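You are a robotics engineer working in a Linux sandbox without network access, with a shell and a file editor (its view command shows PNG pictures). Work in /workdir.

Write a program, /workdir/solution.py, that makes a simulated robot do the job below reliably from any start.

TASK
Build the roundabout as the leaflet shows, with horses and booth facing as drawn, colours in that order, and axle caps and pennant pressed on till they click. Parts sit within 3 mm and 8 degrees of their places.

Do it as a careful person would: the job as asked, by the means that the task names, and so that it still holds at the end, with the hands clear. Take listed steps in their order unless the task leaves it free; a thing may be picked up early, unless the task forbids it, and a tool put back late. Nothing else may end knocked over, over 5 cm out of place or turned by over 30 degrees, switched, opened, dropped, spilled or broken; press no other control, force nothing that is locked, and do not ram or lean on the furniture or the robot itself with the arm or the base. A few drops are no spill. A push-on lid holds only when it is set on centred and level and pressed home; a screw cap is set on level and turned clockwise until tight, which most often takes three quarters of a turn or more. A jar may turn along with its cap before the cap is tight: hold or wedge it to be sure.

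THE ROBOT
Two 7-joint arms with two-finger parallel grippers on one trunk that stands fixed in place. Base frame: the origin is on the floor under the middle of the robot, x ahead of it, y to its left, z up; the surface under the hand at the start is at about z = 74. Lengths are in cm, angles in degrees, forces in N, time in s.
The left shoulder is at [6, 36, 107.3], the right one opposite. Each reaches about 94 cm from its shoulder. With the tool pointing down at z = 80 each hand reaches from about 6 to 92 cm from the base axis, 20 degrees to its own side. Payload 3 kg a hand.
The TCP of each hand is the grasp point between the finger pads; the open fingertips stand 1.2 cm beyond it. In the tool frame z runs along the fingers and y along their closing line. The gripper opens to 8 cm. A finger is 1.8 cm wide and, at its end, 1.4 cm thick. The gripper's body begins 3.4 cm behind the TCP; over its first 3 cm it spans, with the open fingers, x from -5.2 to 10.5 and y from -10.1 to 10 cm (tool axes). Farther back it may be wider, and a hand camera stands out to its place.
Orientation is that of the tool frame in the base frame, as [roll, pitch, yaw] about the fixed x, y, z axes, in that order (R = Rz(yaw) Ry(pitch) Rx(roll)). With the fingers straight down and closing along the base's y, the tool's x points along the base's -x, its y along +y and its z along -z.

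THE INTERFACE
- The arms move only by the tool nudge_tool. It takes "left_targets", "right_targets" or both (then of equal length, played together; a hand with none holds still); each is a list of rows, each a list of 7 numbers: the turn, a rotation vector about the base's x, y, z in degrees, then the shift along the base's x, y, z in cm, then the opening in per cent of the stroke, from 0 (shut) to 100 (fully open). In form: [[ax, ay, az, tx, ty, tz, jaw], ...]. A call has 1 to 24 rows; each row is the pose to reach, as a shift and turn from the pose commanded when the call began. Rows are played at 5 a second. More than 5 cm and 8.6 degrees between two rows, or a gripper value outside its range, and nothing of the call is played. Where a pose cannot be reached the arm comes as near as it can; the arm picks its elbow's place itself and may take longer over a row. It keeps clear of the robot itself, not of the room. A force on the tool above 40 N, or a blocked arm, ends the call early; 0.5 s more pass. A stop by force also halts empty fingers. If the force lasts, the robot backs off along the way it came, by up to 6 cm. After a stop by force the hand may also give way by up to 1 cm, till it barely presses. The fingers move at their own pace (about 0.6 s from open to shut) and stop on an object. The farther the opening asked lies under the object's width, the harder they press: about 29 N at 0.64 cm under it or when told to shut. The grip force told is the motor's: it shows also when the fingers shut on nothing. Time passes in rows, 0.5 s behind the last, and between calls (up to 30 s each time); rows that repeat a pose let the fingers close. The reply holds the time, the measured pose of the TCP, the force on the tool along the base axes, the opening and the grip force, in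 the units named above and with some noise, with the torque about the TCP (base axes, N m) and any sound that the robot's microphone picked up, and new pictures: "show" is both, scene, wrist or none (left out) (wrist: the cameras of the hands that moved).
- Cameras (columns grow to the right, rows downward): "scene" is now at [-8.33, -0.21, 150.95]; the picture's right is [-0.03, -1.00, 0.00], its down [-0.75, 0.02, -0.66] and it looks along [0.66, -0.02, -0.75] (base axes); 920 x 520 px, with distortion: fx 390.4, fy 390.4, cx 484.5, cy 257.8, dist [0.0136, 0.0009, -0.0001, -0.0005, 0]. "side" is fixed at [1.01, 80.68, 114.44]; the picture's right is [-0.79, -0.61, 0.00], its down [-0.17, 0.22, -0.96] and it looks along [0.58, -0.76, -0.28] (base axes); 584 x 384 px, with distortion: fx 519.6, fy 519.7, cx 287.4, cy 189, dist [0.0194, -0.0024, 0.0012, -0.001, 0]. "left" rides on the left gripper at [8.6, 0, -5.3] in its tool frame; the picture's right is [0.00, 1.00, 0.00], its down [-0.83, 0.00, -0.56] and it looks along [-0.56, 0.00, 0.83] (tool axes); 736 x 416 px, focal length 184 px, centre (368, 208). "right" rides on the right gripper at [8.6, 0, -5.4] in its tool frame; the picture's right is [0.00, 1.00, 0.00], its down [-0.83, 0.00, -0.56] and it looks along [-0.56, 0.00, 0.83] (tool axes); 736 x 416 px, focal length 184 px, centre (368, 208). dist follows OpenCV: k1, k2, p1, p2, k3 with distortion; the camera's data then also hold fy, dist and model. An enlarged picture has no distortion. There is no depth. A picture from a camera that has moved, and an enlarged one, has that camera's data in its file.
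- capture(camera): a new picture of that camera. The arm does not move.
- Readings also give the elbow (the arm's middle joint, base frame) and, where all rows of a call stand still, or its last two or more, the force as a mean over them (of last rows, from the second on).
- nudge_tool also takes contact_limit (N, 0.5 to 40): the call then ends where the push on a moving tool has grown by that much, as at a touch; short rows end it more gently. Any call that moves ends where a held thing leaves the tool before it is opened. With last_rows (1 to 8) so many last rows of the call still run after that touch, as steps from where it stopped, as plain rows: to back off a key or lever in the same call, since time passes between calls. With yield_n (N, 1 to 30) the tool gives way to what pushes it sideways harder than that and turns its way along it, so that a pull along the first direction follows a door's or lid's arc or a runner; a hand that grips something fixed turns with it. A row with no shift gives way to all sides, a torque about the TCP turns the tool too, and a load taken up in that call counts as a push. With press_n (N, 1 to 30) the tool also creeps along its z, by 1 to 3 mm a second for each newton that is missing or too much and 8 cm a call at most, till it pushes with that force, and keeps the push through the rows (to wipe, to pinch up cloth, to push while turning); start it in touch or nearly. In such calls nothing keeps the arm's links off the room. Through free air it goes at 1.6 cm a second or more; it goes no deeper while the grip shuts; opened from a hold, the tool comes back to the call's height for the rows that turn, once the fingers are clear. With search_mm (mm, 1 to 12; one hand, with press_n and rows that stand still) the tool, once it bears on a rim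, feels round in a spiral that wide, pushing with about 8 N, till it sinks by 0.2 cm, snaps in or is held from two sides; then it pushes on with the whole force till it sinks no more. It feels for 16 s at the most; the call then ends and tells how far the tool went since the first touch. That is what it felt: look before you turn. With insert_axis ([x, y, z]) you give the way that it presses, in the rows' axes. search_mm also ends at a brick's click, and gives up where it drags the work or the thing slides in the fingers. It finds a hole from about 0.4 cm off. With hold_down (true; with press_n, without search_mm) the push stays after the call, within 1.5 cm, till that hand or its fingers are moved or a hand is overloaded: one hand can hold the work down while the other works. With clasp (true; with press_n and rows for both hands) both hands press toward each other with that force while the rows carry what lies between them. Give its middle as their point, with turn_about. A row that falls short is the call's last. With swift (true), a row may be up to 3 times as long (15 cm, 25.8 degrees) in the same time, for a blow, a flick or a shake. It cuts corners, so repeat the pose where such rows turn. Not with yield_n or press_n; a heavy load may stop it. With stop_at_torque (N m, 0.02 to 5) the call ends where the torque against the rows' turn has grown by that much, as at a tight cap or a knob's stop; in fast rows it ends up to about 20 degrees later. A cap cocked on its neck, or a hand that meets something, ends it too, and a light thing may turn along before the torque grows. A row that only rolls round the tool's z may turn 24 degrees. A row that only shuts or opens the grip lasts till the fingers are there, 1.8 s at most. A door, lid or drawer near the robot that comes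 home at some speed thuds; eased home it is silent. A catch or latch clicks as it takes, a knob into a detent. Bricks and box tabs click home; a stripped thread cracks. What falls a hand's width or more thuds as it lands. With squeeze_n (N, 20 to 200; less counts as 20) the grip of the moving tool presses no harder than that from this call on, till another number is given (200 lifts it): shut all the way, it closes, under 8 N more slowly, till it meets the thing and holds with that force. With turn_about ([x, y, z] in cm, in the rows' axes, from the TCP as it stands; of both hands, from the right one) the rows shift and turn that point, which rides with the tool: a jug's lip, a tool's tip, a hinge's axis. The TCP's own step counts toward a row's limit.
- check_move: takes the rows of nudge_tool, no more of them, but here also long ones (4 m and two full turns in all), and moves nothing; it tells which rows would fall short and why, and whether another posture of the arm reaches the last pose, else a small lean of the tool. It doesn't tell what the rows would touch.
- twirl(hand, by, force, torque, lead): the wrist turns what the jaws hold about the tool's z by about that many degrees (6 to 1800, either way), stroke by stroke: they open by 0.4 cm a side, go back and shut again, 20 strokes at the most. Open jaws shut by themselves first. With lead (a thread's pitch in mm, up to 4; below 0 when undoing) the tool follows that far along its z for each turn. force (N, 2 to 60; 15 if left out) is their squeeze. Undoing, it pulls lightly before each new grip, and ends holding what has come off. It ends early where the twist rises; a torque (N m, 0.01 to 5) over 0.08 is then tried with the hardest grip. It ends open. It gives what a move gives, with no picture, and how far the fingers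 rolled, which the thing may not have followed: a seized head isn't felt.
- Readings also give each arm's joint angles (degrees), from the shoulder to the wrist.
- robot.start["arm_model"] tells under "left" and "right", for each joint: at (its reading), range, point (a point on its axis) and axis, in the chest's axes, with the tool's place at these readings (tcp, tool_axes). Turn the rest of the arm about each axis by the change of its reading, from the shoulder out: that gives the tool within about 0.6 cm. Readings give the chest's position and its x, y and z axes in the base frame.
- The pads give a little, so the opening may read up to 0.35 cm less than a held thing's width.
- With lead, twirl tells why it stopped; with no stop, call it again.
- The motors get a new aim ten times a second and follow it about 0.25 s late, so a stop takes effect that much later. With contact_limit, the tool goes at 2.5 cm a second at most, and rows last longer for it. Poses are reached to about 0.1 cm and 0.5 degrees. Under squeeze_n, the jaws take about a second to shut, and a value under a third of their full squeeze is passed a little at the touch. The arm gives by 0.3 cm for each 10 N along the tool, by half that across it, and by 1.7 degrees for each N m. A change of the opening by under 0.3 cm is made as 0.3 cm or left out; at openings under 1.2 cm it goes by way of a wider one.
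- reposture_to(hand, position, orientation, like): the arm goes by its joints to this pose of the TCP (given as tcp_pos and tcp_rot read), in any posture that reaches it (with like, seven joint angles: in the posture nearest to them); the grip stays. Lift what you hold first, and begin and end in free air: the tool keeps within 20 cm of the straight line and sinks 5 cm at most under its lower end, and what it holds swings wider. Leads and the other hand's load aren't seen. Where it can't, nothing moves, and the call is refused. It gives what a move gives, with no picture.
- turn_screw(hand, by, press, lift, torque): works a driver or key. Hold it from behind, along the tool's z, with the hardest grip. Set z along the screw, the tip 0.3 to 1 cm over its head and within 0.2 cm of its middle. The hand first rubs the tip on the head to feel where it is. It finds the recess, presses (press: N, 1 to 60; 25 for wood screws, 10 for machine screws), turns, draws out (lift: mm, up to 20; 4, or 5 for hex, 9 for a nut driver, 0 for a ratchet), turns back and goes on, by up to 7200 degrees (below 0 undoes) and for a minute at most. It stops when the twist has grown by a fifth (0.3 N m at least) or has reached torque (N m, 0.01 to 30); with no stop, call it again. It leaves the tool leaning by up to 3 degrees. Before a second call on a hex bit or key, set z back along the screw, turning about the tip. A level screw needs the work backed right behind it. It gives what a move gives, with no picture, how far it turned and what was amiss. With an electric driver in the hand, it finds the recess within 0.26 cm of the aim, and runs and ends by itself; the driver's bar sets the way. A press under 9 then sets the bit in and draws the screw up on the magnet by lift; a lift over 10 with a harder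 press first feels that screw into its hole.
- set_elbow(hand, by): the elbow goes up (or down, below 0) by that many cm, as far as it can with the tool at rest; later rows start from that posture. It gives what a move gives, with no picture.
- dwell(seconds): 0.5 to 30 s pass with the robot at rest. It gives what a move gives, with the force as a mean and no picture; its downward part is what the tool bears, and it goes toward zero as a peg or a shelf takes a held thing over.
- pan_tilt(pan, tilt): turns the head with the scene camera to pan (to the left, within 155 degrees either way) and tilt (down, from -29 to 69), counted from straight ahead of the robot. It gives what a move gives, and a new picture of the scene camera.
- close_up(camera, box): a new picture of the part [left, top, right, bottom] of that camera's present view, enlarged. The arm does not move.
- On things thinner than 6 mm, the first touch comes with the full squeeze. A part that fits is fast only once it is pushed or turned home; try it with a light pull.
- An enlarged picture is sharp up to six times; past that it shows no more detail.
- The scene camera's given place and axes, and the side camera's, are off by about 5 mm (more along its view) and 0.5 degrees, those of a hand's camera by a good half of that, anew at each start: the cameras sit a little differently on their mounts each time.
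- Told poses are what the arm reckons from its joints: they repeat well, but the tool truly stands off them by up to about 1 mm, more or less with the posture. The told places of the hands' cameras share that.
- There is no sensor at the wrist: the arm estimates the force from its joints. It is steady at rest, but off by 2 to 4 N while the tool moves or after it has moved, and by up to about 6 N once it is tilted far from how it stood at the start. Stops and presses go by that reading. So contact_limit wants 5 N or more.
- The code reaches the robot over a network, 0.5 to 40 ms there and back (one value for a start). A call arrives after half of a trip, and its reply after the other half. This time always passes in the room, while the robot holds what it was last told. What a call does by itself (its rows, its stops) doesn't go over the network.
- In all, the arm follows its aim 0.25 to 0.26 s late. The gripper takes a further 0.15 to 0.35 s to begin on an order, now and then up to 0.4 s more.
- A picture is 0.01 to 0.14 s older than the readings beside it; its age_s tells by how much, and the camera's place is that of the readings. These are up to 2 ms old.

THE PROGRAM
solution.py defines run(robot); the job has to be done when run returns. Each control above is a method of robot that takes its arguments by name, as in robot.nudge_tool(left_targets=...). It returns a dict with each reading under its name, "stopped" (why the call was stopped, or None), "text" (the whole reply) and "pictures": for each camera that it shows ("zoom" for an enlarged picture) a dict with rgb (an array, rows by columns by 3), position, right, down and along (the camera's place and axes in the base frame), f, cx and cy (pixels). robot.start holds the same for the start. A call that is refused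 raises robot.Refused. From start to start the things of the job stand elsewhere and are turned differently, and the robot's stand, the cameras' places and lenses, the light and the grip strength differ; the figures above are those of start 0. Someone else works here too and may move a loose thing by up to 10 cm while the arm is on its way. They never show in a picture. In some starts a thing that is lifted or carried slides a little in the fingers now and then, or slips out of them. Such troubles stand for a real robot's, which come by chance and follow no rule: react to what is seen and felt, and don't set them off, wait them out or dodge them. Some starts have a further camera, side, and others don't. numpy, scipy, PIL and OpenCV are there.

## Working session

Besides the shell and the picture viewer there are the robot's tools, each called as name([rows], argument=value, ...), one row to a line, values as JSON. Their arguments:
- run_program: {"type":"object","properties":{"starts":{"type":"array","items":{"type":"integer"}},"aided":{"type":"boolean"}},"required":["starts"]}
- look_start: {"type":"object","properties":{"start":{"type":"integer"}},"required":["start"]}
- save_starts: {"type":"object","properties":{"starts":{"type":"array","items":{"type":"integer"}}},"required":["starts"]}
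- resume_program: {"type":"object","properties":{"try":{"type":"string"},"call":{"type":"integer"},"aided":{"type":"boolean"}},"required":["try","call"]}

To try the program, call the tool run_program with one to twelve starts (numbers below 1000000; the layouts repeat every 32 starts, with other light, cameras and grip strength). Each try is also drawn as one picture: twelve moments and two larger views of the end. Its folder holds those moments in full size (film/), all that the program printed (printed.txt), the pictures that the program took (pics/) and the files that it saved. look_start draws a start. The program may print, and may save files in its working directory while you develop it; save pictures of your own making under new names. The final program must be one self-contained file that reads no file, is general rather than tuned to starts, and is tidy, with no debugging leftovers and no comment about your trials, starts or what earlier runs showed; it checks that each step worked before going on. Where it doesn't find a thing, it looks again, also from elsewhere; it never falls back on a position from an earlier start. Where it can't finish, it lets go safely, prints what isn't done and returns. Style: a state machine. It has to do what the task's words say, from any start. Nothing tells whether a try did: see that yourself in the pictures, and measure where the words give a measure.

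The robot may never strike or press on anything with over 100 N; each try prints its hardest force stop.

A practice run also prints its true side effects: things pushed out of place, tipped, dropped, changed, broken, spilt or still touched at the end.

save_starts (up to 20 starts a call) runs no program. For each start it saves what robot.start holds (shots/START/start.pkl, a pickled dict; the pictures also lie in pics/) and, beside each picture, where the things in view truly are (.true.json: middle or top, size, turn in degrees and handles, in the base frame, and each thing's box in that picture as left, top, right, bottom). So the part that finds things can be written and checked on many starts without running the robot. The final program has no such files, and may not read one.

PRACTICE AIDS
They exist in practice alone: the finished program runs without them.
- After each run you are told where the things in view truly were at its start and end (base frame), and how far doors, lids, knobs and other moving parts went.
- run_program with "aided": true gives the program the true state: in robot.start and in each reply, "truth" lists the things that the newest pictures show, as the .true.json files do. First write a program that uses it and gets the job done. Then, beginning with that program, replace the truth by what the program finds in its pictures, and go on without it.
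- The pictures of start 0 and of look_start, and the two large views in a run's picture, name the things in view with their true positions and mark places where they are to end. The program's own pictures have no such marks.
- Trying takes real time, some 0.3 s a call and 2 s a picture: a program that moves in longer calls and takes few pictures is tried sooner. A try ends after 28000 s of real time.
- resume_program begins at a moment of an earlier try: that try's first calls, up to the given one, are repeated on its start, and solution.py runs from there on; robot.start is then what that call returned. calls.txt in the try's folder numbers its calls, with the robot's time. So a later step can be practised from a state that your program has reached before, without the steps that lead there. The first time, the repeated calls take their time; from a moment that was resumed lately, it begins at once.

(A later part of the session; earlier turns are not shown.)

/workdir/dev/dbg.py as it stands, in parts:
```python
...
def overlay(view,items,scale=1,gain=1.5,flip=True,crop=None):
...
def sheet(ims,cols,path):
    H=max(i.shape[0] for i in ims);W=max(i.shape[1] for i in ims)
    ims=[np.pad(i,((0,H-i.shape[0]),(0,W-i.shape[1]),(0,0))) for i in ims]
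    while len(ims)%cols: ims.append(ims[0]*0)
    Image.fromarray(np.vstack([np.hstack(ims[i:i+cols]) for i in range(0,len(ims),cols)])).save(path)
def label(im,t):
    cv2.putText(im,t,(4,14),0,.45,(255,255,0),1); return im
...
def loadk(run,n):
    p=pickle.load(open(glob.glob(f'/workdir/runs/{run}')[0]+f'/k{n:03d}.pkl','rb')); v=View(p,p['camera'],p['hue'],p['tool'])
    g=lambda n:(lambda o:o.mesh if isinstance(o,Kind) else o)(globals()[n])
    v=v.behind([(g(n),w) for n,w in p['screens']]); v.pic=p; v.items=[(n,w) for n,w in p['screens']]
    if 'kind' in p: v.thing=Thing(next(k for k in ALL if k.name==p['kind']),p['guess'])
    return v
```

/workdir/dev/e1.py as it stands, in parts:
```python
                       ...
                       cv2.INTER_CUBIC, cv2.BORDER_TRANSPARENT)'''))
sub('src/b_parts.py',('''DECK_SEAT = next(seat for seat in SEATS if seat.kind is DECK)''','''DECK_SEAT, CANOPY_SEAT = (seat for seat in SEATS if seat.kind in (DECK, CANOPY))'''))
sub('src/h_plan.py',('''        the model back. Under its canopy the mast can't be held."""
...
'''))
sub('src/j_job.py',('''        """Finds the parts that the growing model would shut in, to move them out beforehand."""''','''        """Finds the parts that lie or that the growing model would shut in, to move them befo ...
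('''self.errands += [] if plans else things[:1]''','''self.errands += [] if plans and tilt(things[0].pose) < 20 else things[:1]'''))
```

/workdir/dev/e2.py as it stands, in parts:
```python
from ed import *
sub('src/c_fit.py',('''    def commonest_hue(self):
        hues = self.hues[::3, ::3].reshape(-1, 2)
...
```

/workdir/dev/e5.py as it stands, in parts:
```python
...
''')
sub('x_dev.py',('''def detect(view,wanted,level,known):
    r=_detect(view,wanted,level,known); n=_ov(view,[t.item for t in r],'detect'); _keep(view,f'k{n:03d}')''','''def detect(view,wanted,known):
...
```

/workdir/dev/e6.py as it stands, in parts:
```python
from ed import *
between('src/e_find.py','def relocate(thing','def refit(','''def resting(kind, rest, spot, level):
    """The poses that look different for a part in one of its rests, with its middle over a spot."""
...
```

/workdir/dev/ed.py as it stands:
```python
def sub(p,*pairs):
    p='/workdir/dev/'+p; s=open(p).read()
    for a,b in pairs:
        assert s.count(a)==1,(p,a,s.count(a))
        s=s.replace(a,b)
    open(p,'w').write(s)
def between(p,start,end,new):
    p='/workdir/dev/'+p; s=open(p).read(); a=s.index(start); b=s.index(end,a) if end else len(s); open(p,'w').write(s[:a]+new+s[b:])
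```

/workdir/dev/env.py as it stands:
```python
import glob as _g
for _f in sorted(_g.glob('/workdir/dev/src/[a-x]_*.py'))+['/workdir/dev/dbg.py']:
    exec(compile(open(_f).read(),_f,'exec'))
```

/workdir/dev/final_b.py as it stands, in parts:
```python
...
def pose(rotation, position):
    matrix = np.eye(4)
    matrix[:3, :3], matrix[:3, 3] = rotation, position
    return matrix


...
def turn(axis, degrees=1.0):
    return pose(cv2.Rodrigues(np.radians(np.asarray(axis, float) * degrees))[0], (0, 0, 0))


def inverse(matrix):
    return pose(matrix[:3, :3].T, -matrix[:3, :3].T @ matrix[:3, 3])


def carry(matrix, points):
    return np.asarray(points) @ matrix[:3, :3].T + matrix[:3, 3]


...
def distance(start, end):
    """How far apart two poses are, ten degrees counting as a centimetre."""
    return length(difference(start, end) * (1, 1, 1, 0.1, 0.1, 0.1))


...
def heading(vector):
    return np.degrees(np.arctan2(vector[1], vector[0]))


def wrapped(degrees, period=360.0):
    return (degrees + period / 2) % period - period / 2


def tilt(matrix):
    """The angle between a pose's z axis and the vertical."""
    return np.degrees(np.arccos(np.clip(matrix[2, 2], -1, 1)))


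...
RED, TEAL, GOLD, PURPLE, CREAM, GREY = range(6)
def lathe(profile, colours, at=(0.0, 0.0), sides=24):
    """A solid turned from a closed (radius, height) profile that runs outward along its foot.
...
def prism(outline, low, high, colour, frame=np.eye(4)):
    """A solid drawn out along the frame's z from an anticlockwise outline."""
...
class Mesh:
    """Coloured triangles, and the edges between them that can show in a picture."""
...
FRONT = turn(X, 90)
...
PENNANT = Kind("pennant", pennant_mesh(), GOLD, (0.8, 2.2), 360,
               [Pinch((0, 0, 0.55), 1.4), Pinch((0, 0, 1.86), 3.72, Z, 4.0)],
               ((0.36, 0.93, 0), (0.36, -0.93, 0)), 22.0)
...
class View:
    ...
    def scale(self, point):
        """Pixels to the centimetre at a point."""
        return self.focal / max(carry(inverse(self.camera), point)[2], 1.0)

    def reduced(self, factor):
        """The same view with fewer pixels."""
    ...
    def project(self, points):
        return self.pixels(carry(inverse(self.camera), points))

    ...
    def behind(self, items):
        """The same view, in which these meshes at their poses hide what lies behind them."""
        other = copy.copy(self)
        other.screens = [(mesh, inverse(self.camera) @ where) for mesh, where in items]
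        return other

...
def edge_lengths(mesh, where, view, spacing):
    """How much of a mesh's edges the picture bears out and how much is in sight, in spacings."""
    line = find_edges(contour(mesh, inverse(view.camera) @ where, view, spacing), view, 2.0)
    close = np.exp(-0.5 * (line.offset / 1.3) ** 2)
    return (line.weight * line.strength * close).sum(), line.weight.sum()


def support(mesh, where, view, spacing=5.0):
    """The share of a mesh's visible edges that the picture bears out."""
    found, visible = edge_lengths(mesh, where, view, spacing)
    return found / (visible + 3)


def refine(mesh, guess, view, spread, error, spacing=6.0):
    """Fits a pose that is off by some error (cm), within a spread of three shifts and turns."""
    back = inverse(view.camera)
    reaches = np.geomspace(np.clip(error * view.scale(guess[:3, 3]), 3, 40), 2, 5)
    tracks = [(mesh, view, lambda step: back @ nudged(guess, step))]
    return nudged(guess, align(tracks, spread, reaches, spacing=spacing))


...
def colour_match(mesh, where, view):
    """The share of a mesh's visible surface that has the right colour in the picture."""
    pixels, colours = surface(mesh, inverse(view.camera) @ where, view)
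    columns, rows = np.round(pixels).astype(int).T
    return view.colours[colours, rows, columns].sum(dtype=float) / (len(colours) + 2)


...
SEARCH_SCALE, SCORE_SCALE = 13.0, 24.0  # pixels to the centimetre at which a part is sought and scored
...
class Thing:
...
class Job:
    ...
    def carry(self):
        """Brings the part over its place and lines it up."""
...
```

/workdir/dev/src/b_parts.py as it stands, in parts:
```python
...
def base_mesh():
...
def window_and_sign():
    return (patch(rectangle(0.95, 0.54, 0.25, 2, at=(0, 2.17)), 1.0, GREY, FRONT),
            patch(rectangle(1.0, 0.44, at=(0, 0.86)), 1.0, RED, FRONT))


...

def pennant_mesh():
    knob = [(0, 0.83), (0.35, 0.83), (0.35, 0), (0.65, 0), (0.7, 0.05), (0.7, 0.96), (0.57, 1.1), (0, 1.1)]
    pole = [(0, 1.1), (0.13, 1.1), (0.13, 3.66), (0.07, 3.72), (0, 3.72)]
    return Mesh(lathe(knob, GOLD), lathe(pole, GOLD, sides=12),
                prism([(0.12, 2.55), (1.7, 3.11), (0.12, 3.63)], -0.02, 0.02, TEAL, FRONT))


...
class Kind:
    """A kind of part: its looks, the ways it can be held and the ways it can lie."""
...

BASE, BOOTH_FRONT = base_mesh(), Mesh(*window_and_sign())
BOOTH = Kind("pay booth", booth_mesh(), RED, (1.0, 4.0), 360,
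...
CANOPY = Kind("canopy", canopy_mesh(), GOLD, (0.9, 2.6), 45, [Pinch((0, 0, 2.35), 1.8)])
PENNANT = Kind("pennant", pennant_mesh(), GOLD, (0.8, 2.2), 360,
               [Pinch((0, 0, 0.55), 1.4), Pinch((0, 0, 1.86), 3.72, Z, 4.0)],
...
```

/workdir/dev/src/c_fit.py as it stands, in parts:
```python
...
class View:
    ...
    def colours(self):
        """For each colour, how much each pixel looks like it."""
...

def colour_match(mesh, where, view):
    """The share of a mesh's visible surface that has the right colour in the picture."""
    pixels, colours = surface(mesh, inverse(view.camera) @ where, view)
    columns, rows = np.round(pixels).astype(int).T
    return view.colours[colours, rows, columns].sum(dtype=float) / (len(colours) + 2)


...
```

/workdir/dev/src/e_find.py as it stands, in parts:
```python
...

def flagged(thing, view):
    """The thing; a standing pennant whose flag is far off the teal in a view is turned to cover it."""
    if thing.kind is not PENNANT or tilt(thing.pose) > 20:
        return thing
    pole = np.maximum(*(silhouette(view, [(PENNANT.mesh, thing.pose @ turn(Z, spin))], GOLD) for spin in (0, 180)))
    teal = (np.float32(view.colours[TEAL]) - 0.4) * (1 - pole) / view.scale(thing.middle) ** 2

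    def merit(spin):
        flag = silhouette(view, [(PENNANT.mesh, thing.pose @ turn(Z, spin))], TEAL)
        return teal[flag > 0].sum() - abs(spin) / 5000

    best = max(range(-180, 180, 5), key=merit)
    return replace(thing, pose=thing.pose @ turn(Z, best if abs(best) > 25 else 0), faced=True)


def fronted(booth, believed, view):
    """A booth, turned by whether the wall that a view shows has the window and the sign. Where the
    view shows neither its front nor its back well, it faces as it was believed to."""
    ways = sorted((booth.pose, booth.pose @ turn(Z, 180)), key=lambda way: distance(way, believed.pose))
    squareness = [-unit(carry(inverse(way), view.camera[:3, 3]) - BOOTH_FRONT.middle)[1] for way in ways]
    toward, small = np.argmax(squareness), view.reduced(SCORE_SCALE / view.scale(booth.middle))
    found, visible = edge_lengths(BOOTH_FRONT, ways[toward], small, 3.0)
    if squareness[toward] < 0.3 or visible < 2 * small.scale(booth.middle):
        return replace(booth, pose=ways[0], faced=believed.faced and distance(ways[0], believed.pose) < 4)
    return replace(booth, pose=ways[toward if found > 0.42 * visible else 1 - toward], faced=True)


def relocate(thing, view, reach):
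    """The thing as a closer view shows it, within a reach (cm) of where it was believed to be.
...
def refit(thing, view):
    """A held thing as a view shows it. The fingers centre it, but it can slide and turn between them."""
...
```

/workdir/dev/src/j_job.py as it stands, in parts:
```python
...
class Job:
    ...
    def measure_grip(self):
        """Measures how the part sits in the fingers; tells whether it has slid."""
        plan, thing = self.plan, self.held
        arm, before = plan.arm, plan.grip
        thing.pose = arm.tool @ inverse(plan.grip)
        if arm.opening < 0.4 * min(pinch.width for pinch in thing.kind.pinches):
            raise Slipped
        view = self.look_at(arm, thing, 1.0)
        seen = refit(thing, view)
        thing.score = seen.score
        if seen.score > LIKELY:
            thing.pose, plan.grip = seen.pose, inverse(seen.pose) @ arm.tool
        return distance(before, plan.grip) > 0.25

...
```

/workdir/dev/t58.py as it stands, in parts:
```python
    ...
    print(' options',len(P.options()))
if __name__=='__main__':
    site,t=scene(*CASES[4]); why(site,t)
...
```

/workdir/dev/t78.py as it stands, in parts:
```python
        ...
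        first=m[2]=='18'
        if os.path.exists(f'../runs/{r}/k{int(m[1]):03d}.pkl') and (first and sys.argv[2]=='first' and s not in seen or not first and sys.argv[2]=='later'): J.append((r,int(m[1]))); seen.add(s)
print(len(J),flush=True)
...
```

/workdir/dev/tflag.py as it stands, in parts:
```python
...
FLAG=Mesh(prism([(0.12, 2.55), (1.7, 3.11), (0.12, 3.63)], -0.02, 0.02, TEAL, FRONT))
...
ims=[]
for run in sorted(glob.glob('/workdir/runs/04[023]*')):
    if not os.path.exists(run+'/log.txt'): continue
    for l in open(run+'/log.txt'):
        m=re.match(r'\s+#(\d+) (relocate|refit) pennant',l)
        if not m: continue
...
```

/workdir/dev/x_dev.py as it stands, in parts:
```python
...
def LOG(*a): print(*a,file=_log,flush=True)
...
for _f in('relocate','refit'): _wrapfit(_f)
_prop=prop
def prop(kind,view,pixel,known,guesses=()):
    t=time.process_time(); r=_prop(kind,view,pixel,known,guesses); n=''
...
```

```bash
cd /workdir/dev; cp -r src src_045; cat > tflag3.py <<'E'
from env import *
import re
knob = [(0, 0.83), (0.35, 0.83), (0.35, 0), (0.65, 0), (0.7, 0.05), (0.7, 0.96), (0.57, 1.1), (0, 1.1)]
pole = [(0, 1.1), (0.13, 1.1), (0.13, 3.66), (0.07, 3.72), (0, 3.72)]
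def mk(tipx=1.7,tipz=3.11,lo=2.55,hi=3.63,h=0.06): return Mesh(prism([(0.12, lo), (tipx, tipz), (0.12, hi)], -h, h, TEAL, FRONT))
STAFF=Mesh(lathe(knob, GOLD), lathe(pole, GOLD, sides=12)); FLAG=mk()
def flagged2(thing,view,FLAG=FLAG,curve=None):
    view = view.behind([(STAFF, thing.pose)])
    small = view.reduced(SCORE_SCALE / view.scale(thing.middle))
    def merit(spin):
        where = thing.pose @ turn(Z, spin)
        found, visible = edge_lengths(FLAG, where, small, 3.0)
        return found + visible * (0.3 * colour_match(FLAG, where, small) - 0.5) - abs(spin) / 100
    spins=np.arange(-180,180,3); m=np.array([merit(s) for s in spins])
    best=spins[m.argmax()]
    if curve is not None: curve+= [m.max(), m[np.abs(wrapped(spins-best))>12].max()]
    p=thing.pose@turn(Z,best)
    return best, refine(FLAG, p, view, (0,0,0,0,0,3), 0.05)
def cases(pat):
  for run in sorted(glob.glob('/workdir/runs/'+pat)):
    if not os.path.exists(run+'/log.txt'): continue
    for l in open(run+'/log.txt'):
        m=re.match(r'\s+#(\d+) (relocate|refit) pennant',l)
        if not m or not os.path.exists(run+f'/k{int(m[1]):03d}.pkl'): continue
        v=loadk(os.path.basename(run),int(m[1])); t=Thing(PENNANT,v.pic['found'])
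        if tilt(t.pose)<20: yield os.path.basename(run)[4:]+' '+m[1],m[2],v,t
if __name__=='__main__':
  ims=[]
  for name,what,v,t in cases('04[023]*'):
    t0=time.time(); c=[]; s,e=flagged2(t,v,curve=c); dt=time.time()-t0
    rel=heading((inverse(e)@pose(np.eye(3),v.camera[:3,3]))[:3,3]); d=wrapped(heading(e[:,0])-heading(t.pose[:,0]))
    sup=support(FLAG,e,v.behind([(STAFF,t.pose)]))
    print(name,what,f'yaw {heading(e[:,0]):7.1f} cam {rel:5.0f} scan {s:4d} ({c[0]:.1f} vs {c[1]:.1f}) fine {d:6.1f} sup {sup:.2f} {dt:.1f}s',flush=True)
    if abs(d)>5 or sup<0.4:
        cc=v.project(carry(e,(0.5,0,3.0))).astype(int); im=np.pad(overlay(v,[(FLAG,e),(STAFF,t.pose)],scale=2,flip=False,gain=1.6),((200,200),(200,200),(0,0)))
        x,y=cc*2+200; ims.append(label(np.ascontiguousarray(im[y-150:y+150,x-150:x+150][::-1,::-1]),f'{name} {d:.0f}'))
  sheet(ims[:24],6,'s1.png')
E
python tflag3.py
```

```text
start103 4 refit yaw    -1.9 cam   109 scan   -3 (31.5 vs 3.6) fine   -2.3 sup 0.52 0.2s
start103 5 relocate yaw    -9.0 cam   -58 scan   -3 (28.2 vs -5.4) fine   -3.4 sup 0.88 0.2s
start103 102 relocate yaw    -7.2 cam    28 scan    3 (23.7 vs 10.3) fine    3.0 sup 0.71 0.2s
start103 103 refit yaw    -7.9 cam    28 scan    3 (25.8 vs 10.9) fine    2.3 sup 0.71 0.1s
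start103 104 refit yaw   -87.8 cam    28 scan    3 (28.1 vs 9.2) fine    2.2 sup 0.73 0.1s
start103 106 relocate yaw   -92.2 cam    32 scan    3 (25.2 vs 6.4) fine    2.9 sup 0.93 0.1s
start109 4 refit yaw  -122.1 cam   112 scan   -3 (31.1 vs 12.6) fine   -2.6 sup 0.72 0.1s
start109 5 relocate yaw  -136.4 cam   127 scan    0 (32.9 vs 19.5) fine   -0.9 sup 0.71 0.2s
start109 132 relocate yaw  -136.7 cam   136 scan    0 (32.8 vs 8.5) fine   -1.0 sup 0.69 0.2s
start109 133 refit yaw  -136.5 cam   136 scan    0 (26.1 vs 16.7) fine   -0.9 sup 0.80 0.2s
start109 134 refit yaw   -91.7 cam   136 scan    0 (25.7 vs 16.3) fine   -1.2 sup 0.79 0.1s
start109 136 relocate yaw   -94.2 cam   139 scan   -3 (19.2 vs -4.9) fine   -3.2 sup 0.74 0.2s
start125 104 refit yaw  -176.7 cam   106 scan    3 (29.3 vs 17.8) fine    2.7 sup 0.56 0.2s
start125 105 relocate yaw  -163.2 cam    92 scan   15 (18.9 vs 17.3) fine   15.1 sup 0.38 0.2s
start125 106 relocate yaw   177.5 cam    37 scan    3 (35.9 vs 11.1) fine    2.4 sup 0.69 0.2s
start125 107 refit yaw   176.6 cam    28 scan    3 (25.7 vs 7.8) fine    1.5 sup 0.60 0.1s
start125 108 refit yaw   -88.1 cam    27 scan    3 (23.9 vs 9.0) fine    2.2 sup 0.56 0.1s
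start125 110 relocate yaw   -92.4 cam    32 scan    3 (26.5 vs 7.8) fine    2.7 sup 0.91 0.1s
start127 6 refit yaw     2.6 cam   109 scan    3 (22.2 vs 5.1) fine    2.0 sup 0.38 0.2s
start127 7 relocate yaw   -11.8 cam   -67 scan   -3 (28.8 vs -8.6) fine   -3.4 sup 0.85 0.2s
start127 108 relocate yaw   -11.5 cam   179 scan    3 (4.9 vs -1.7) fine    2.0 sup 0.83 0.2s
start127 109 refit yaw   168.0 cam     1 scan -180 (2.5 vs 0.8) fine  179.5 sup 0.50 0.1s
start127 110 refit yaw    90.4 cam    -0 scan -180 (1.5 vs 1.3) fine -179.4 sup 0.46 0.1s
start127 112 relocate yaw   -90.1 cam  -179 scan    3 (7.8 vs 6.1) fine    1.7 sup 0.72 0.2s
start138 9 refit yaw    -9.2 cam    94 scan   -9 (9.2 vs 2.3) fine   -8.9 sup 0.20 0.1s
start138 10 relocate yaw   -31.5 cam   -60 scan   -3 (26.5 vs -5.0) fine   -3.8 sup 0.90 0.1s
start138 125 relocate yaw   163.0 cam     1 scan -165 (9.3 vs 7.2) fine -163.5 sup 0.73 0.2s
start138 126 refit yaw   -31.5 cam  -150 scan  -15 (13.0 vs 4.5) fine  -16.1 sup 0.76 0.1s
start138 127 refit yaw  -111.0 cam  -146 scan  -21 (14.5 vs 9.9) fine  -20.2 sup 0.50 0.1s
start138 129 relocate yaw  -109.7 cam  -147 scan    3 (17.9 vs 4.1) fine    1.8 sup 0.64 0.2s
start98 118 refit yaw   177.3 cam   112 scan   -3 (28.9 vs 16.1) fine   -3.0 sup 0.79 0.2s
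start98 119 relocate yaw   169.0 cam   121 scan  -12 (26.3 vs 16.1) fine  -12.3 sup 0.40 0.2s
start98 120 relocate yaw   165.7 cam  -164 scan   -3 (12.1 vs 10.3) fine   -4.3 sup 0.85 0.2s
start98 121 refit yaw   165.5 cam  -169 scan    3 (4.2 vs 1.3) fine    1.7 sup 0.74 0.1s
start98 122 refit yaw   -88.4 cam  -169 scan    3 (5.2 vs 1.3) fine    1.7 sup 0.73 0.1s
start98 124 relocate yaw   -87.8 cam  -169 scan    3 (14.3 vs -3.0) fine    2.3 sup 0.85 0.2s
start535419 107 refit yaw   147.1 cam   112 scan   -3 (22.8 vs 7.1) fine   -3.0 sup 0.40 0.1s
start535419 108 relocate yaw   137.7 cam   -98 scan    3 (29.8 vs 1.4) fine    3.4 sup 0.85 0.1s
start535419 109 relocate yaw   137.7 cam  -154 scan    3 (21.8 vs -1.4) fine    2.2 sup 0.82 0.1s
start535419 110 refit yaw   138.1 cam  -153 scan    3 (13.4 vs 2.7) fine    2.3 sup 0.58 0.1s
start535419 111 refit yaw   -96.3 cam  -145 scan    3 (16.9 vs 9.7) fine    2.0 sup 0.72 0.1s
start535419 112 refit yaw   -96.3 cam  -145 scan    3 (17.2 vs 6.2) fine    2.0 sup 0.74 0.1s
start535419 113 refit yaw   -96.2 cam  -145 scan    3 (17.3 vs 6.2) fine    2.0 sup 0.74 0.1s
start535419 115 refit yaw   -87.9 cam  -145 scan    3 (17.1 vs 6.0) fine    2.0 sup 0.75 0.1s
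start535419 117 relocate yaw   -87.1 cam  -146 scan    3 (18.0 vs 5.2) fine    2.5 sup 0.82 0.1s
start725786 155 refit yaw   177.1 cam   113 scan   -3 (29.4 vs 16.8) fine   -3.2 sup 0.73 0.1s
start725786 156 relocate yaw   172.9 cam   117 scan   -9 (24.5 vs 17.6) fine   -9.4 sup 0.41 0.1s
start725786 157 relocate yaw   169.3 cam  -135 scan    0 (32.0 vs 9.1) fine    1.0 sup 0.66 0.1s
start725786 158 refit yaw   169.7 cam  -149 scan    0 (15.7 vs 5.2) fine    1.3 sup 0.75 0.1s
start725786 159 refit yaw   -88.8 cam  -149 scan    0 (15.7 vs 6.9) fine    1.5 sup 0.68 0.1s
start725786 161 relocate yaw   -88.2 cam  -150 scan    3 (18.3 vs 5.7) fine    2.4 sup 0.85 0.2s
start920402 5 relocate yaw  -130.4 cam   122 scan   -9 (38.7 vs 27.5) fine   -8.0 sup 0.86 0.1s
start920402 106 relocate yaw  -131.6 cam   -21 scan   -3 (18.5 vs 3.7) fine   -3.4 sup 0.78 0.1s
start920402 107 refit yaw  -131.6 cam   -26 scan   -3 (17.0 vs 0.5) fine   -3.5 sup 0.82 0.1s
start920402 108 refit yaw   -93.9 cam   -25 scan   -6 (24.6 vs 6.8) fine   -4.1 sup 0.73 0.1s
start920402 110 relocate yaw   -92.5 cam   -27 scan   -3 (24.5 vs 7.9) fine   -3.5 sup 0.89 0.1s
start12 4 refit yaw     0.3 cam   112 scan    0 (30.8 vs 16.0) fine   -0.2 sup 0.75 0.1s
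start12 5 relocate yaw   -12.9 cam   126 scan    0 (35.4 vs 21.5) fine   -0.7 sup 0.74 0.2s
start12 109 relocate yaw   -13.4 cam  -148 scan    3 (14.8 vs -2.7) fine    1.6 sup 0.70 0.2s
start12 110 refit yaw   -13.3 cam  -151 scan    3 (13.1 vs 1.8) fine    1.7 sup 0.74 0.1s
start12 111 refit yaw   -88.2 cam  -151 scan    3 (15.0 vs 4.4) fine    1.6 sup 0.73 0.2s
start12 113 relocate yaw   -87.7 cam  -151 scan    3 (16.9 vs -0.3) fine    2.3 sup 0.86 0.2s
start34 121 refit yaw   177.1 cam   116 scan   -3 (29.8 vs 16.4) fine   -3.2 sup 0.77 0.2s
start34 122 relocate yaw   165.0 cam   129 scan    0 (33.7 vs 16.5) fine   -1.0 sup 0.80 0.2s
start34 123 relocate yaw   164.4 cam  -162 scan   -3 (15.5 vs 11.4) fine   -2.0 sup 0.82 0.1s
start34 124 refit yaw   165.4 cam  -164 scan    0 (8.1 vs 1.7) fine   -1.1 sup 0.84 0.1s
start34 125 refit yaw   -92.6 cam  -163 scan   -3 (8.4 vs 1.1) fine   -1.6 sup 0.72 0.1s
start34 127 relocate yaw   -90.9 cam  -164 scan    3 (12.8 vs 0.5) fine    2.0 sup 0.76 0.2s
start49 129 refit yaw   176.9 cam   115 scan   -3 (28.9 vs 17.3) fine   -3.6 sup 0.68 0.1s
start49 130 relocate yaw   171.5 cam   120 scan   12 (21.8 vs 12.9) fine   11.4 sup 0.41 0.2s
start49 131 relocate yaw   169.1 cam   172 scan    6 (6.9 vs 0.4) fine    6.7 sup 0.75 0.2s
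start49 132 refit yaw   168.8 cam   174 scan    6 (2.2 vs -0.6) fine    6.4 sup 0.73 0.1s
start49 133 refit yaw   -83.4 cam   174 scan    6 (2.6 vs -1.5) fine    6.5 sup 0.71 0.1s
start49 135 relocate yaw   -82.6 cam   173 scan    6 (6.3 vs 2.0) fine    4.7 sup 0.74 0.2s
start60 4 refit yaw   -62.6 cam   113 scan   -3 (29.8 vs 15.3) fine   -3.1 sup 0.70 0.1s
start60 5 relocate yaw   -70.7 cam   121 scan  -12 (33.1 vs 24.3) fine  -12.6 sup 0.61 0.1s
start60 102 relocate yaw   -72.6 cam  -151 scan    3 (16.5 vs 6.3) fine    1.8 sup 0.69 0.2s
start60 103 refit yaw   -72.5 cam  -167 scan    3 (6.0 vs 0.6) fine    1.7 sup 0.80 0.1s
start60 104 refit yaw   -89.3 cam  -167 scan    0 (6.6 vs 0.6) fine    1.4 sup 0.77 0.1s
start60 106 relocate yaw   -88.4 cam  -167 scan    3 (11.5 vs 1.0) fine    2.0 sup 0.79 0.2s
start725786 112 refit yaw   180.0 cam   107 scan    0 (30.9 vs 16.9) fine   -0.3 sup 0.63 0.1s
start725786 113 relocate yaw   169.9 cam   118 scan    0 (28.1 vs 18.7) fine   -0.3 sup 0.52 0.1s
start725786 114 relocate yaw   168.1 cam  -146 scan    0 (19.5 vs 5.4) fine    0.9 sup 0.61 0.1s
start725786 115 refit yaw   168.5 cam  -149 scan    0 (15.3 vs 5.0) fine    1.4 sup 0.73 0.1s
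start725786 116 refit yaw   -89.1 cam  -149 scan    0 (15.7 vs 5.2) fine    1.4 sup 0.68 0.1s
start725786 118 refit yaw   -88.5 cam  -149 scan    0 (15.5 vs 6.5) fine    1.5 sup 0.70 0.1s
start725786 119 refit yaw   -88.5 cam  -149 scan    0 (15.5 vs 6.4) fine    1.5 sup 0.71 0.1s
start725786 121 relocate yaw   -87.4 cam  -151 scan    3 (17.8 vs 5.6) fine    2.8 sup 0.76 0.2s
start920402 9 relocate yaw  -130.6 cam   122 scan    9 (38.0 vs 22.8) fine    8.4 sup 0.87 0.1s
start920402 108 relocate yaw  -131.3 cam   -38 scan    3 (43.5 vs 8.0) fine    3.1 sup 0.88 0.2s
start920402 109 refit yaw  -132.3 cam   -32 scan    3 (25.8 vs 13.3) fine    2.3 sup 0.71 0.1s
start920402 110 refit yaw   -87.5 cam   -32 scan    3 (25.2 vs 8.8) fine    2.6 sup 0.81 0.2s
start920402 112 relocate yaw   -85.5 cam   -34 scan    3 (25.1 vs 8.7) fine    2.3 sup 0.90 0.1s
```

View /workdir/dev/s1.png

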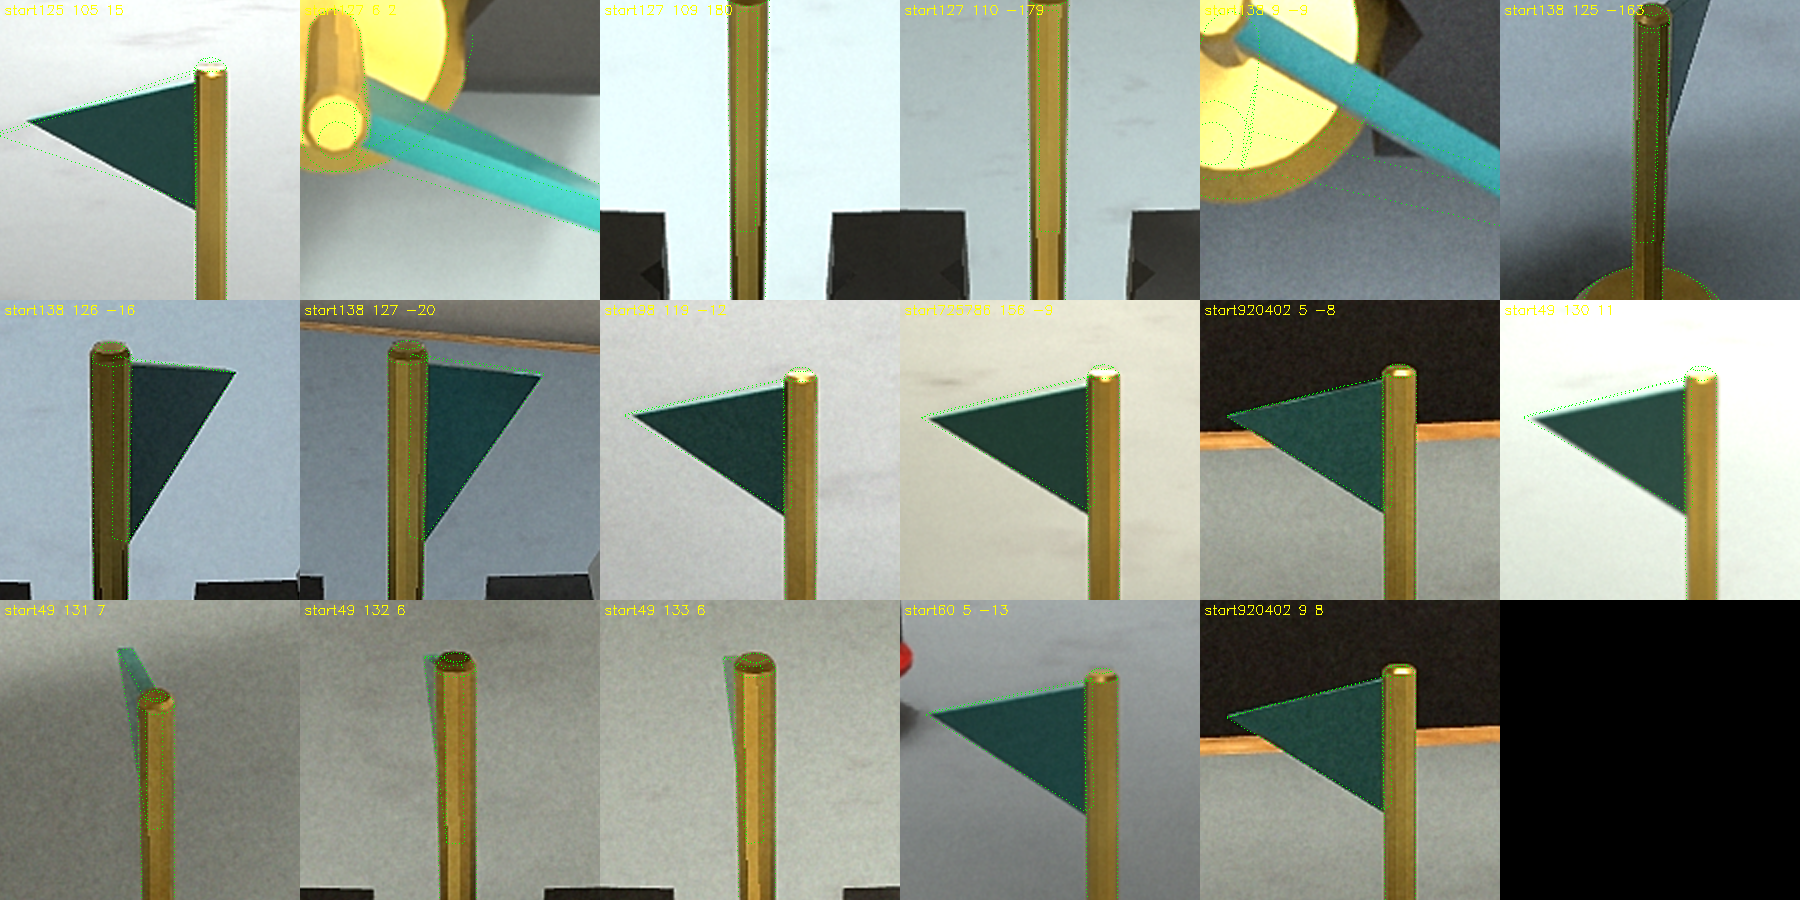

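```bash
cd /workdir/dev; cat > tflag4.py <<'E'
from tflag3 import *
data=[]
for name,what,v,t in cases('04[023]*'):
    s,e=flagged2(t,v)
    if abs(s)<30: data.append((v.behind([(STAFF,t.pose)]),e))
data=data[::2]
def score(p):
    F=mk(*p); return np.mean([support(F,refine(F,e,v,(0,0,0,0,0,3),0.04),v) for v,e in data])
p=np.array([1.7,3.11,2.55,3.63,0.06]); best=score(p); print(best)
for step in (0.03,0.015,0.015):
    for i in range(5):
        for sg in (1,-1):
            while True:
                q=p.copy(); q[i]+=sg*step*(0.4 if i==4 else 1); s=score(q)
                if s>best: p,best=q,s
                else: break
    print(p,best,flush=True)
E
time python tflag4.py
```

```text
0.7039460865977798
[1.7  3.11 2.52 3.6  0.06] 0.7424059893027978
[1.685 3.11  2.52  3.6   0.06 ] 0.7441694093413782
[1.685 3.11  2.52  3.6   0.06 ] 0.7441694093413782
real	0m23.390s
user	0m22.882s
sys	0m0.492s
```

```bash
cd /workdir/dev; python - <<'E'
from ed import *
sub('src/b_parts.py',
('''def pennant_mesh():
    knob''','''def staff():
    knob'''),
('''    return Mesh(lathe(knob, GOLD), lathe(pole, GOLD, sides=12),
                prism([(0.12, 2.55), (1.7, 3.11), (0.12, 3.63)], -0.02, 0.02, TEAL, FRONT))
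''','''    return lathe(knob, GOLD), lathe(pole, GOLD, sides=12)


def flag():
    return prism([(0.12, 2.52), (1.69, 3.11), (0.12, 3.6)], -0.06, 0.06, TEAL, FRONT)
'''),
('BASE, BOOTH_FRONT = base_mesh(), Mesh(*window_and_sign())','BASE, BOOTH_FRONT, STAFF, FLAG = base_mesh(), Mesh(*window_and_sign()), Mesh(*staff()), Mesh(flag())'),
('Kind("pennant", pennant_mesh(),','Kind("pennant", Mesh(*staff(), flag()),'))
sub('src/c_fit.py',
('''def colour_match(mesh, where, view):
    """The share of a mesh's visible surface that has the right colour in the picture."""''','''def colour_match(mesh, where, view, colour=None):
    """The share of a mesh's visible surface that has the right colour, or a given one, in the picture."""'''),
('return view.colours[colours, rows, columns].sum','return view.colours[colours if colour is None else colour, rows, columns].sum'))
between('src/e_find.py','def flagged(thing, view):','def fronted(','''def flagged(thing, view):
    """The thing; a standing pennant is turned till its flag lies on a view's edges and on teal. At a
    grazing angle the flag looks grey, but never gold like its staff."""
    if thing.kind is not PENNANT or tilt(thing.pose) > 20:
        return thing
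    view = view.behind([(STAFF, thing.pose)])
    small = view.reduced(SCORE_SCALE / view.scale(thing.middle))

    def merit(spin):
        where = thing.pose @ turn(Z, spin)
        found, visible = edge_lengths(FLAG, where, small, 3.0)
        teal, gold = (colour_match(FLAG, where, small, colour) for colour in (TEAL, GOLD))
        return found + visible * (0.3 * teal - 0.6 * gold - 0.5) - abs(spin) / 100

    rough = thing.pose @ turn(Z, max(range(-180, 180, 3), key=merit))
    return replace(thing, pose=refine(FLAG, rough, view, (0, 0, 0, 0, 0, 3), 0.05), faced=True)


''')
sub('src/j_job.py',('        seen = refit(thing, view)\n','        seen = flagged(refit(thing, view), view)\n'))
E
grep -n -A22 "^def flagged" src/e_find.py | tail -8; cat > tflag5.py <<'E'
from env import *
import re
def cases(pat):
  for run in sorted(glob.glob('/workdir/runs/'+pat)):
    if not os.path.exists(run+'/log.txt'): continue
    for l in open(run+'/log.txt'):
        m=re.match(r'\s+#(\d+) (relocate|refit) pennant',l)
        if not m or not os.path.exists(run+f'/k{int(m[1]):03d}.pkl'): continue
        v=loadk(os.path.basename(run),int(m[1])); yield os.path.basename(run)+' '+m[1],m[2],v
last=None; ims=[]
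for name,what,v in cases('0[34][7-90-3]*'):
    t=v.thing; t.score=0.85; old=v.pic['found']
    a=relocate(t,v,1.0) if what=='relocate' else refit(t,v)
    e=flagged(a,v)
    # the same from a wrong belief
    e2=flagged(replace(a,pose=a.pose@turn(Z,70)),v)
    if name.split()[0]!=last: last=name.split()[0]; print('\n'+last,end=': ')
    if tilt(a.pose)>20: print(f'[lying {a.score:.2f} {distance(old,a.pose):.2f}]',end=' '); continue
    d=wrapped(heading(e.pose[:,0])-heading(old[:,0])); d2=wrapped(heading(e2.pose[:,0])-heading(e.pose[:,0]))
    print(f'{what[2]}{heading(e.pose[:,0]):.0f}({d:+.0f}'+(f' !{d2:.0f}' if abs(d2)>3 else '')+f' {a.score:.2f})',end=' ',flush=True)
    if abs(d)>25 or abs(d2)>3:
        cc=v.project(carry(e.pose,(0.5,0,3.0))).astype(int); im=np.pad(overlay(v,[(PENNANT.mesh,e.pose)],scale=2,flip=False,gain=1.6),((200,200),(200,200),(0,0)))
        x,y=cc*2+200; ims.append(label(np.ascontiguousarray(im[y-150:y+150,x-150:x+150][::-1,::-1]),f'{name} {d:.0f}'))
if ims: sheet(ims[:24],6,'s1.png')
print(len(ims))
E
time python tflag5.py
```

```text
116-    return replace(thing, pose=refine(FLAG, rough, view, (0, 0, 0, 0, 0, 3), 0.05), faced=True)
117-
118-
119-def fronted(booth, believed, view):
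120-    """A booth, turned by whether the wall that a view shows has the window and the sign. Where the
121-    view shows neither its front nor its back well, it faces as it was believed to."""
122-    ways = sorted((booth.pose, booth.pose @ turn(Z, 180)), key=lambda way: distance(way, believed.pose))
123-    squareness = [-unit(carry(inverse(way), view.camera[:3, 3]) - BOOTH_FRONT.middle)[1] for way in ways]

030_start25: [lying 0.60 0.12] [lying 0.80 0.08] [lying 0.84 0.10] [lying 0.81 0.14] [lying 0.80 0.07] f151(+1 0.86) l142(+3 0.79) l143(+2 0.90) f142(+1 0.77) f-90(+0 0.78) l-90(+3 0.77) 
030_start28: [lying 0.80 0.12] [lying 0.85 0.98] f-51(+9 0.78) l-75(-2 0.86) 
030_start29: [lying 0.84 0.10] [lying 0.84 0.04] [lying 0.84 0.04] [lying 0.81 0.26] [lying 0.85 0.01] [lying 0.83 0.00] f-174(+6 0.81) l173(-9 0.88) l171(-3 0.79) f171(-0 0.86) f-90(-1 0.83) l-93(+3 0.77) 
030_start30: [lying 0.66 0.26] [lying 0.86 0.06] [lying 0.88 0.17] [lying 0.82 0.11] [lying 0.81 0.48] [lying 0.75 0.01] [lying 0.77 0.04] [lying 0.80 0.24] [lying 0.85 0.07] [lying 0.81 0.01] f-180(-0 0.79) l161(-2 0.89) l161(-3 0.90) f161(-1 0.86) f-92(-2 0.86) l-91(+2 0.79) 
030_start31: [lying 0.83 0.25] [lying 0.80 0.41] f-2(-2 0.80) l-9(-3 0.80) 
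031_start28: [lying 0.79 0.13] [lying 0.81 0.01] f-49(+10 0.86) l-60(-1 0.84) l-70(-25 0.83) f-70(+1 0.85) f-89(+1 0.82) f-89(+1 0.82) f-89(+1 0.81) l-88(+2 0.78) 
031_start31: [lying 0.83 0.23] [lying 0.82 0.25] [lying 0.80 0.09] f-4(-5 0.76) f2(+1 0.83) f2(+1 0.83) l-16(+3 0.89) l-14(+2 0.84) f-15(+1 0.83) f-89(+0 0.83) l-89(+3 0.81) 
032_start13: [lying 0.79 0.10] [lying 0.85 0.02] f-119(+1 0.82) l-139(-2 0.90) 
032_start2: [lying 0.78 0.32] [lying 0.80 0.00] [lying 0.81 0.00] [lying 0.77 0.00] 
032_start29: [lying 0.84 0.11] [lying 0.84 0.04] [lying 0.81 0.04] [lying 0.87 0.10] 
032_start7: [lying 0.83 0.20] [lying 0.83 0.04] f0(-0 0.87) l-13(+4 0.90) 
038_start106: [lying 0.69 0.23] [lying 0.65 0.04] f1(+0 0.80) l-14(+3 0.78) l-13(-1 0.81) f-13(-15 0.86) f-108(-16 0.80) l-108(+1 0.78) 
038_start119: [lying 0.87 0.14] [lying 0.87 0.02] f-89(-0 0.82) l-103(+8 0.92) l-102(+2 0.89) f-104(+0 0.84) f-89(+1 0.82) l-90(+3 0.81) 
038_start122: [lying 0.90 0.14] [lying 0.89 0.01] [lying 0.87 0.02] [lying 0.88 0.34] [lying 0.89 0.04] [lying 0.86 0.01] f-171(-2 0.77) f-169(+0 0.81) f-180(-0 0.82) l154(-3 !4 0.84) l152(+2 0.87) f152(+1 0.86) f-89(+2 0.87) l-89(+2 0.78) 
038_start124: [lying 0.81 0.14] [lying 0.86 0.01] f-59(-0 0.84) l-75(-2 0.89) l-75(+2 0.86) f-76(+1 0.87) f-89(+2 0.88) l-88(+2 0.78) 
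039_start106: [lying 0.82 0.55] [lying 0.83 0.26] [lying 0.78 0.05] f-0(-1 0.81) l-16(+3 0.78) 
040_start103: [lying 0.84 0.09] [lying 0.83 0.08] f0(-0 0.89) l-9(-3 0.79) l-8(+2 0.86) f-9(+1 0.85) f-89(+1 0.81) l-92(+3 0.77) 
040_start109: [lying 0.83 0.08] [lying 0.83 0.02] f-119(+0 0.85) l-138(-2 0.90) l-137(-2 0.89) f-136(-1 !3 0.87) f-92(-1 !5 0.85) l-93(-2 0.76) 
040_start125: [lying 0.87 0.10] [lying 0.83 0.02] [lying 0.82 0.02] [lying 0.80 0.24] [lying 0.86 0.03] [lying 0.84 0.02] f-177(+3 0.82) l-171(+7 0.84) l177(+2 0.85) f175(-0 0.86) f-90(+0 0.85) l-92(+3 0.81) 
040_start127: [lying 0.81 0.48] [lying 0.83 0.10] [lying 0.83 0.18] [lying 0.78 0.06] f1(+0 0.87) l-12(-3 0.83) l-12(+2 0.87) f-7(+5 0.85) f-95(-5 !8 0.86) l-90(+2 0.77) 
040_start138: [lying 0.64 0.32] [lying 0.67 0.69] [lying 0.64 0.04] f-15(-14 0.74) l-31(-4 0.81) l-32(+2 0.87) f-31(-16 0.81) f-111(-20 0.83) l-110(+2 0.76) 
040_start98: [lying 0.84 0.14] [lying 0.87 0.01] [lying 0.87 0.01] [lying 0.89 0.07] [lying 0.85 0.13] [lying 0.86 0.01] f-177(+3 0.78) l166(-15 0.87) l166(-4 0.90) f165(+2 0.81) f-88(+2 0.83) l-88(+2 0.79) 
042_start535419: [lying 0.87 0.18] [lying 0.90 0.06] [lying 0.88 0.02] [lying 0.80 0.05] [lying 0.85 0.23] [lying 0.78 0.47] [lying 0.76 0.09] f150(+0 0.80) l138(+3 0.80) l138(+2 0.88) f138(+2 0.83) f-97(+2 0.88) f-96(+2 0.88) f-96(+2 0.89) f-88(+2 0.86) l-88(+2 0.77) 
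042_start725786: [lying 0.89 0.13] [lying 0.90 0.03] [lying 0.88 0.02] [lying 0.86 0.10] [lying 0.87 0.15] [lying 0.86 0.01] f-180(-0 0.80) l172(-10 0.84) l170(+2 0.87) f170(+1 0.88) f-89(+2 0.88) l-89(+2 0.80) 
042_start920402: [lying 0.88 0.11] [lying 0.87 0.01] [lying 0.86 0.01] l-130(-8 0.90) l-131(-3 0.75) f-130(-2 0.77) f-92(-2 0.81) l-92(-3 0.76) 
043_start12: [lying 0.88 0.07] [lying 0.88 0.00] f3(+2 0.81) l-14(-2 0.92) l-13(+2 0.86) f-14(+1 0.86) f-89(+1 0.89) l-88(+2 0.80) 
043_start34: [lying 0.89 0.00] [lying 0.84 0.00] [lying 0.87 0.00] [lying 0.77 0.21] [lying 0.85 0.07] [lying 0.85 0.01] f178(-3 0.76) l164(-2 0.92) l165(-2 0.89) f166(-1 0.85) f-92(-1 0.85) l-91(+2 0.79) 
043_start49: [lying 0.84 0.10] [lying 0.83 0.01] [lying 0.82 0.02] [lying 0.82 0.05] [lying 0.84 0.14] [lying 0.83 0.02] f178(-3 0.78) l170(+10 0.84) l169(+7 0.85) f169(+6 0.85) f-83(+6 0.85) l-83(+5 0.73) 
043_start60: [lying 0.81 0.15] [lying 0.84 0.02] f-60(-0 0.81) l-73(-14 0.90) l-73(+2 0.89) f-73(+2 0.87) f-89(+1 0.83) l-89(+2 0.76) 
043_start725786: [lying 0.88 0.16] [lying 0.87 0.01] [lying 0.87 0.01] [lying 0.84 0.45] [lying 0.87 0.04] [lying 0.89 0.00] f-180(-0 0.80) l170(+0 0.88) l169(+2 0.87) f169(+2 0.89) f-89(+2 0.90) f-88(+2 0.89) f-88(+2 0.87) l-88(+2 0.78) 
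043_start920402: [lying 0.88 0.10] [lying 0.86 0.01] [lying 0.83 0.02] l-132(+7 0.89) l-131(+4 0.82) f-132(+2 0.82) f-88(+2 0.81) l-86(+2 0.77) 5
real	2m12.514s
user	2m53.690s
sys	0m0.401s
```

```bash
cd /workdir/dev; python - <<'E'
from ed import *
sub('src/e_find.py',('- 0.6 * gold - 0.5) - abs(spin) / 100','- 0.6 * gold - 0.5) - 1.5 * (spin != 0)'))
E
sed -i "s/cases('0\[34\]\[7-90-3\]\*')/cases('04[03]*')/" tflag5.py; python tflag5.py | sed 's/\[lying[^]]*\] //g'; python - <<'E'
from ed import *
sub('x_dev.py',('_prop=prop\n','''_flagged=flagged
def flagged(thing,view):
    r=_flagged(thing,view)
    if r is not thing: LOG(f'   flag yaw {heading(r.pose[:,0]):.1f} was {heading(thing.pose[:,0]):.1f}')
    return r
_prop=prop
'''))
E
./build.sh x_dev.py
```

```text
040_start103: f0(-0 0.89) l-9(-3 0.79) l-8(+2 0.86) f-9(+1 0.85) f-89(+1 0.81) l-92(+3 0.77) 
040_start109: f-119(+0 0.85) l-138(-2 0.90) l-137(-2 0.89) f-136(-1 !3 0.87) f-92(-1 !5 0.85) l-93(-2 0.76) 
040_start125: f-177(+3 0.82) l179(-2 !7 0.84) l177(+2 0.85) f175(-0 0.86) f-90(+0 0.85) l-92(+3 0.81) 
040_start127: f1(+0 0.87) l-12(-3 0.83) l-12(+2 0.87) f-11(+0 !3 0.85) f-90(+0 !3 0.86) l-90(+2 0.77) 
040_start138: f-15(-14 0.74) l-31(-4 0.81) l-32(+2 0.87) f-31(-16 0.81) f-111(-20 0.83) l-110(+2 0.76) 
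040_start98: f-180(-0 0.78) l166(-15 0.87) l166(-4 0.90) f165(+1 0.81) f-89(+1 0.83) l-88(+2 0.79) 
043_start12: f1(+0 0.81) l-14(-2 0.92) l-13(+2 0.86) f-14(+1 0.86) f-89(+1 0.89) l-88(+2 0.80) 
043_start34: f179(-1 0.76) l164(-2 0.92) l165(-2 0.89) f166(-1 0.85) f-92(-1 0.85) l-91(+2 0.79) 
043_start49: f178(-3 0.78) l169(+9 0.84) l169(+7 0.85) f169(+6 0.85) f-83(+6 0.85) l-83(+5 0.73) 
043_start60: f-60(-0 0.81) l-73(-14 0.90) l-73(+2 0.89) f-73(+1 0.87) f-89(+1 0.83) l-89(+2 0.76) 
043_start725786: f-180(-0 0.80) l169(-1 0.88) l169(+2 0.87) f169(+2 0.89) f-89(+2 0.90) f-88(+2 0.89) f-88(+2 0.87) l-88(+2 0.78) 
043_start920402: l-132(+7 0.89) l-131(+4 0.82) f-132(+2 0.82) f-88(+2 0.81) l-86(+2 0.77) 5
```

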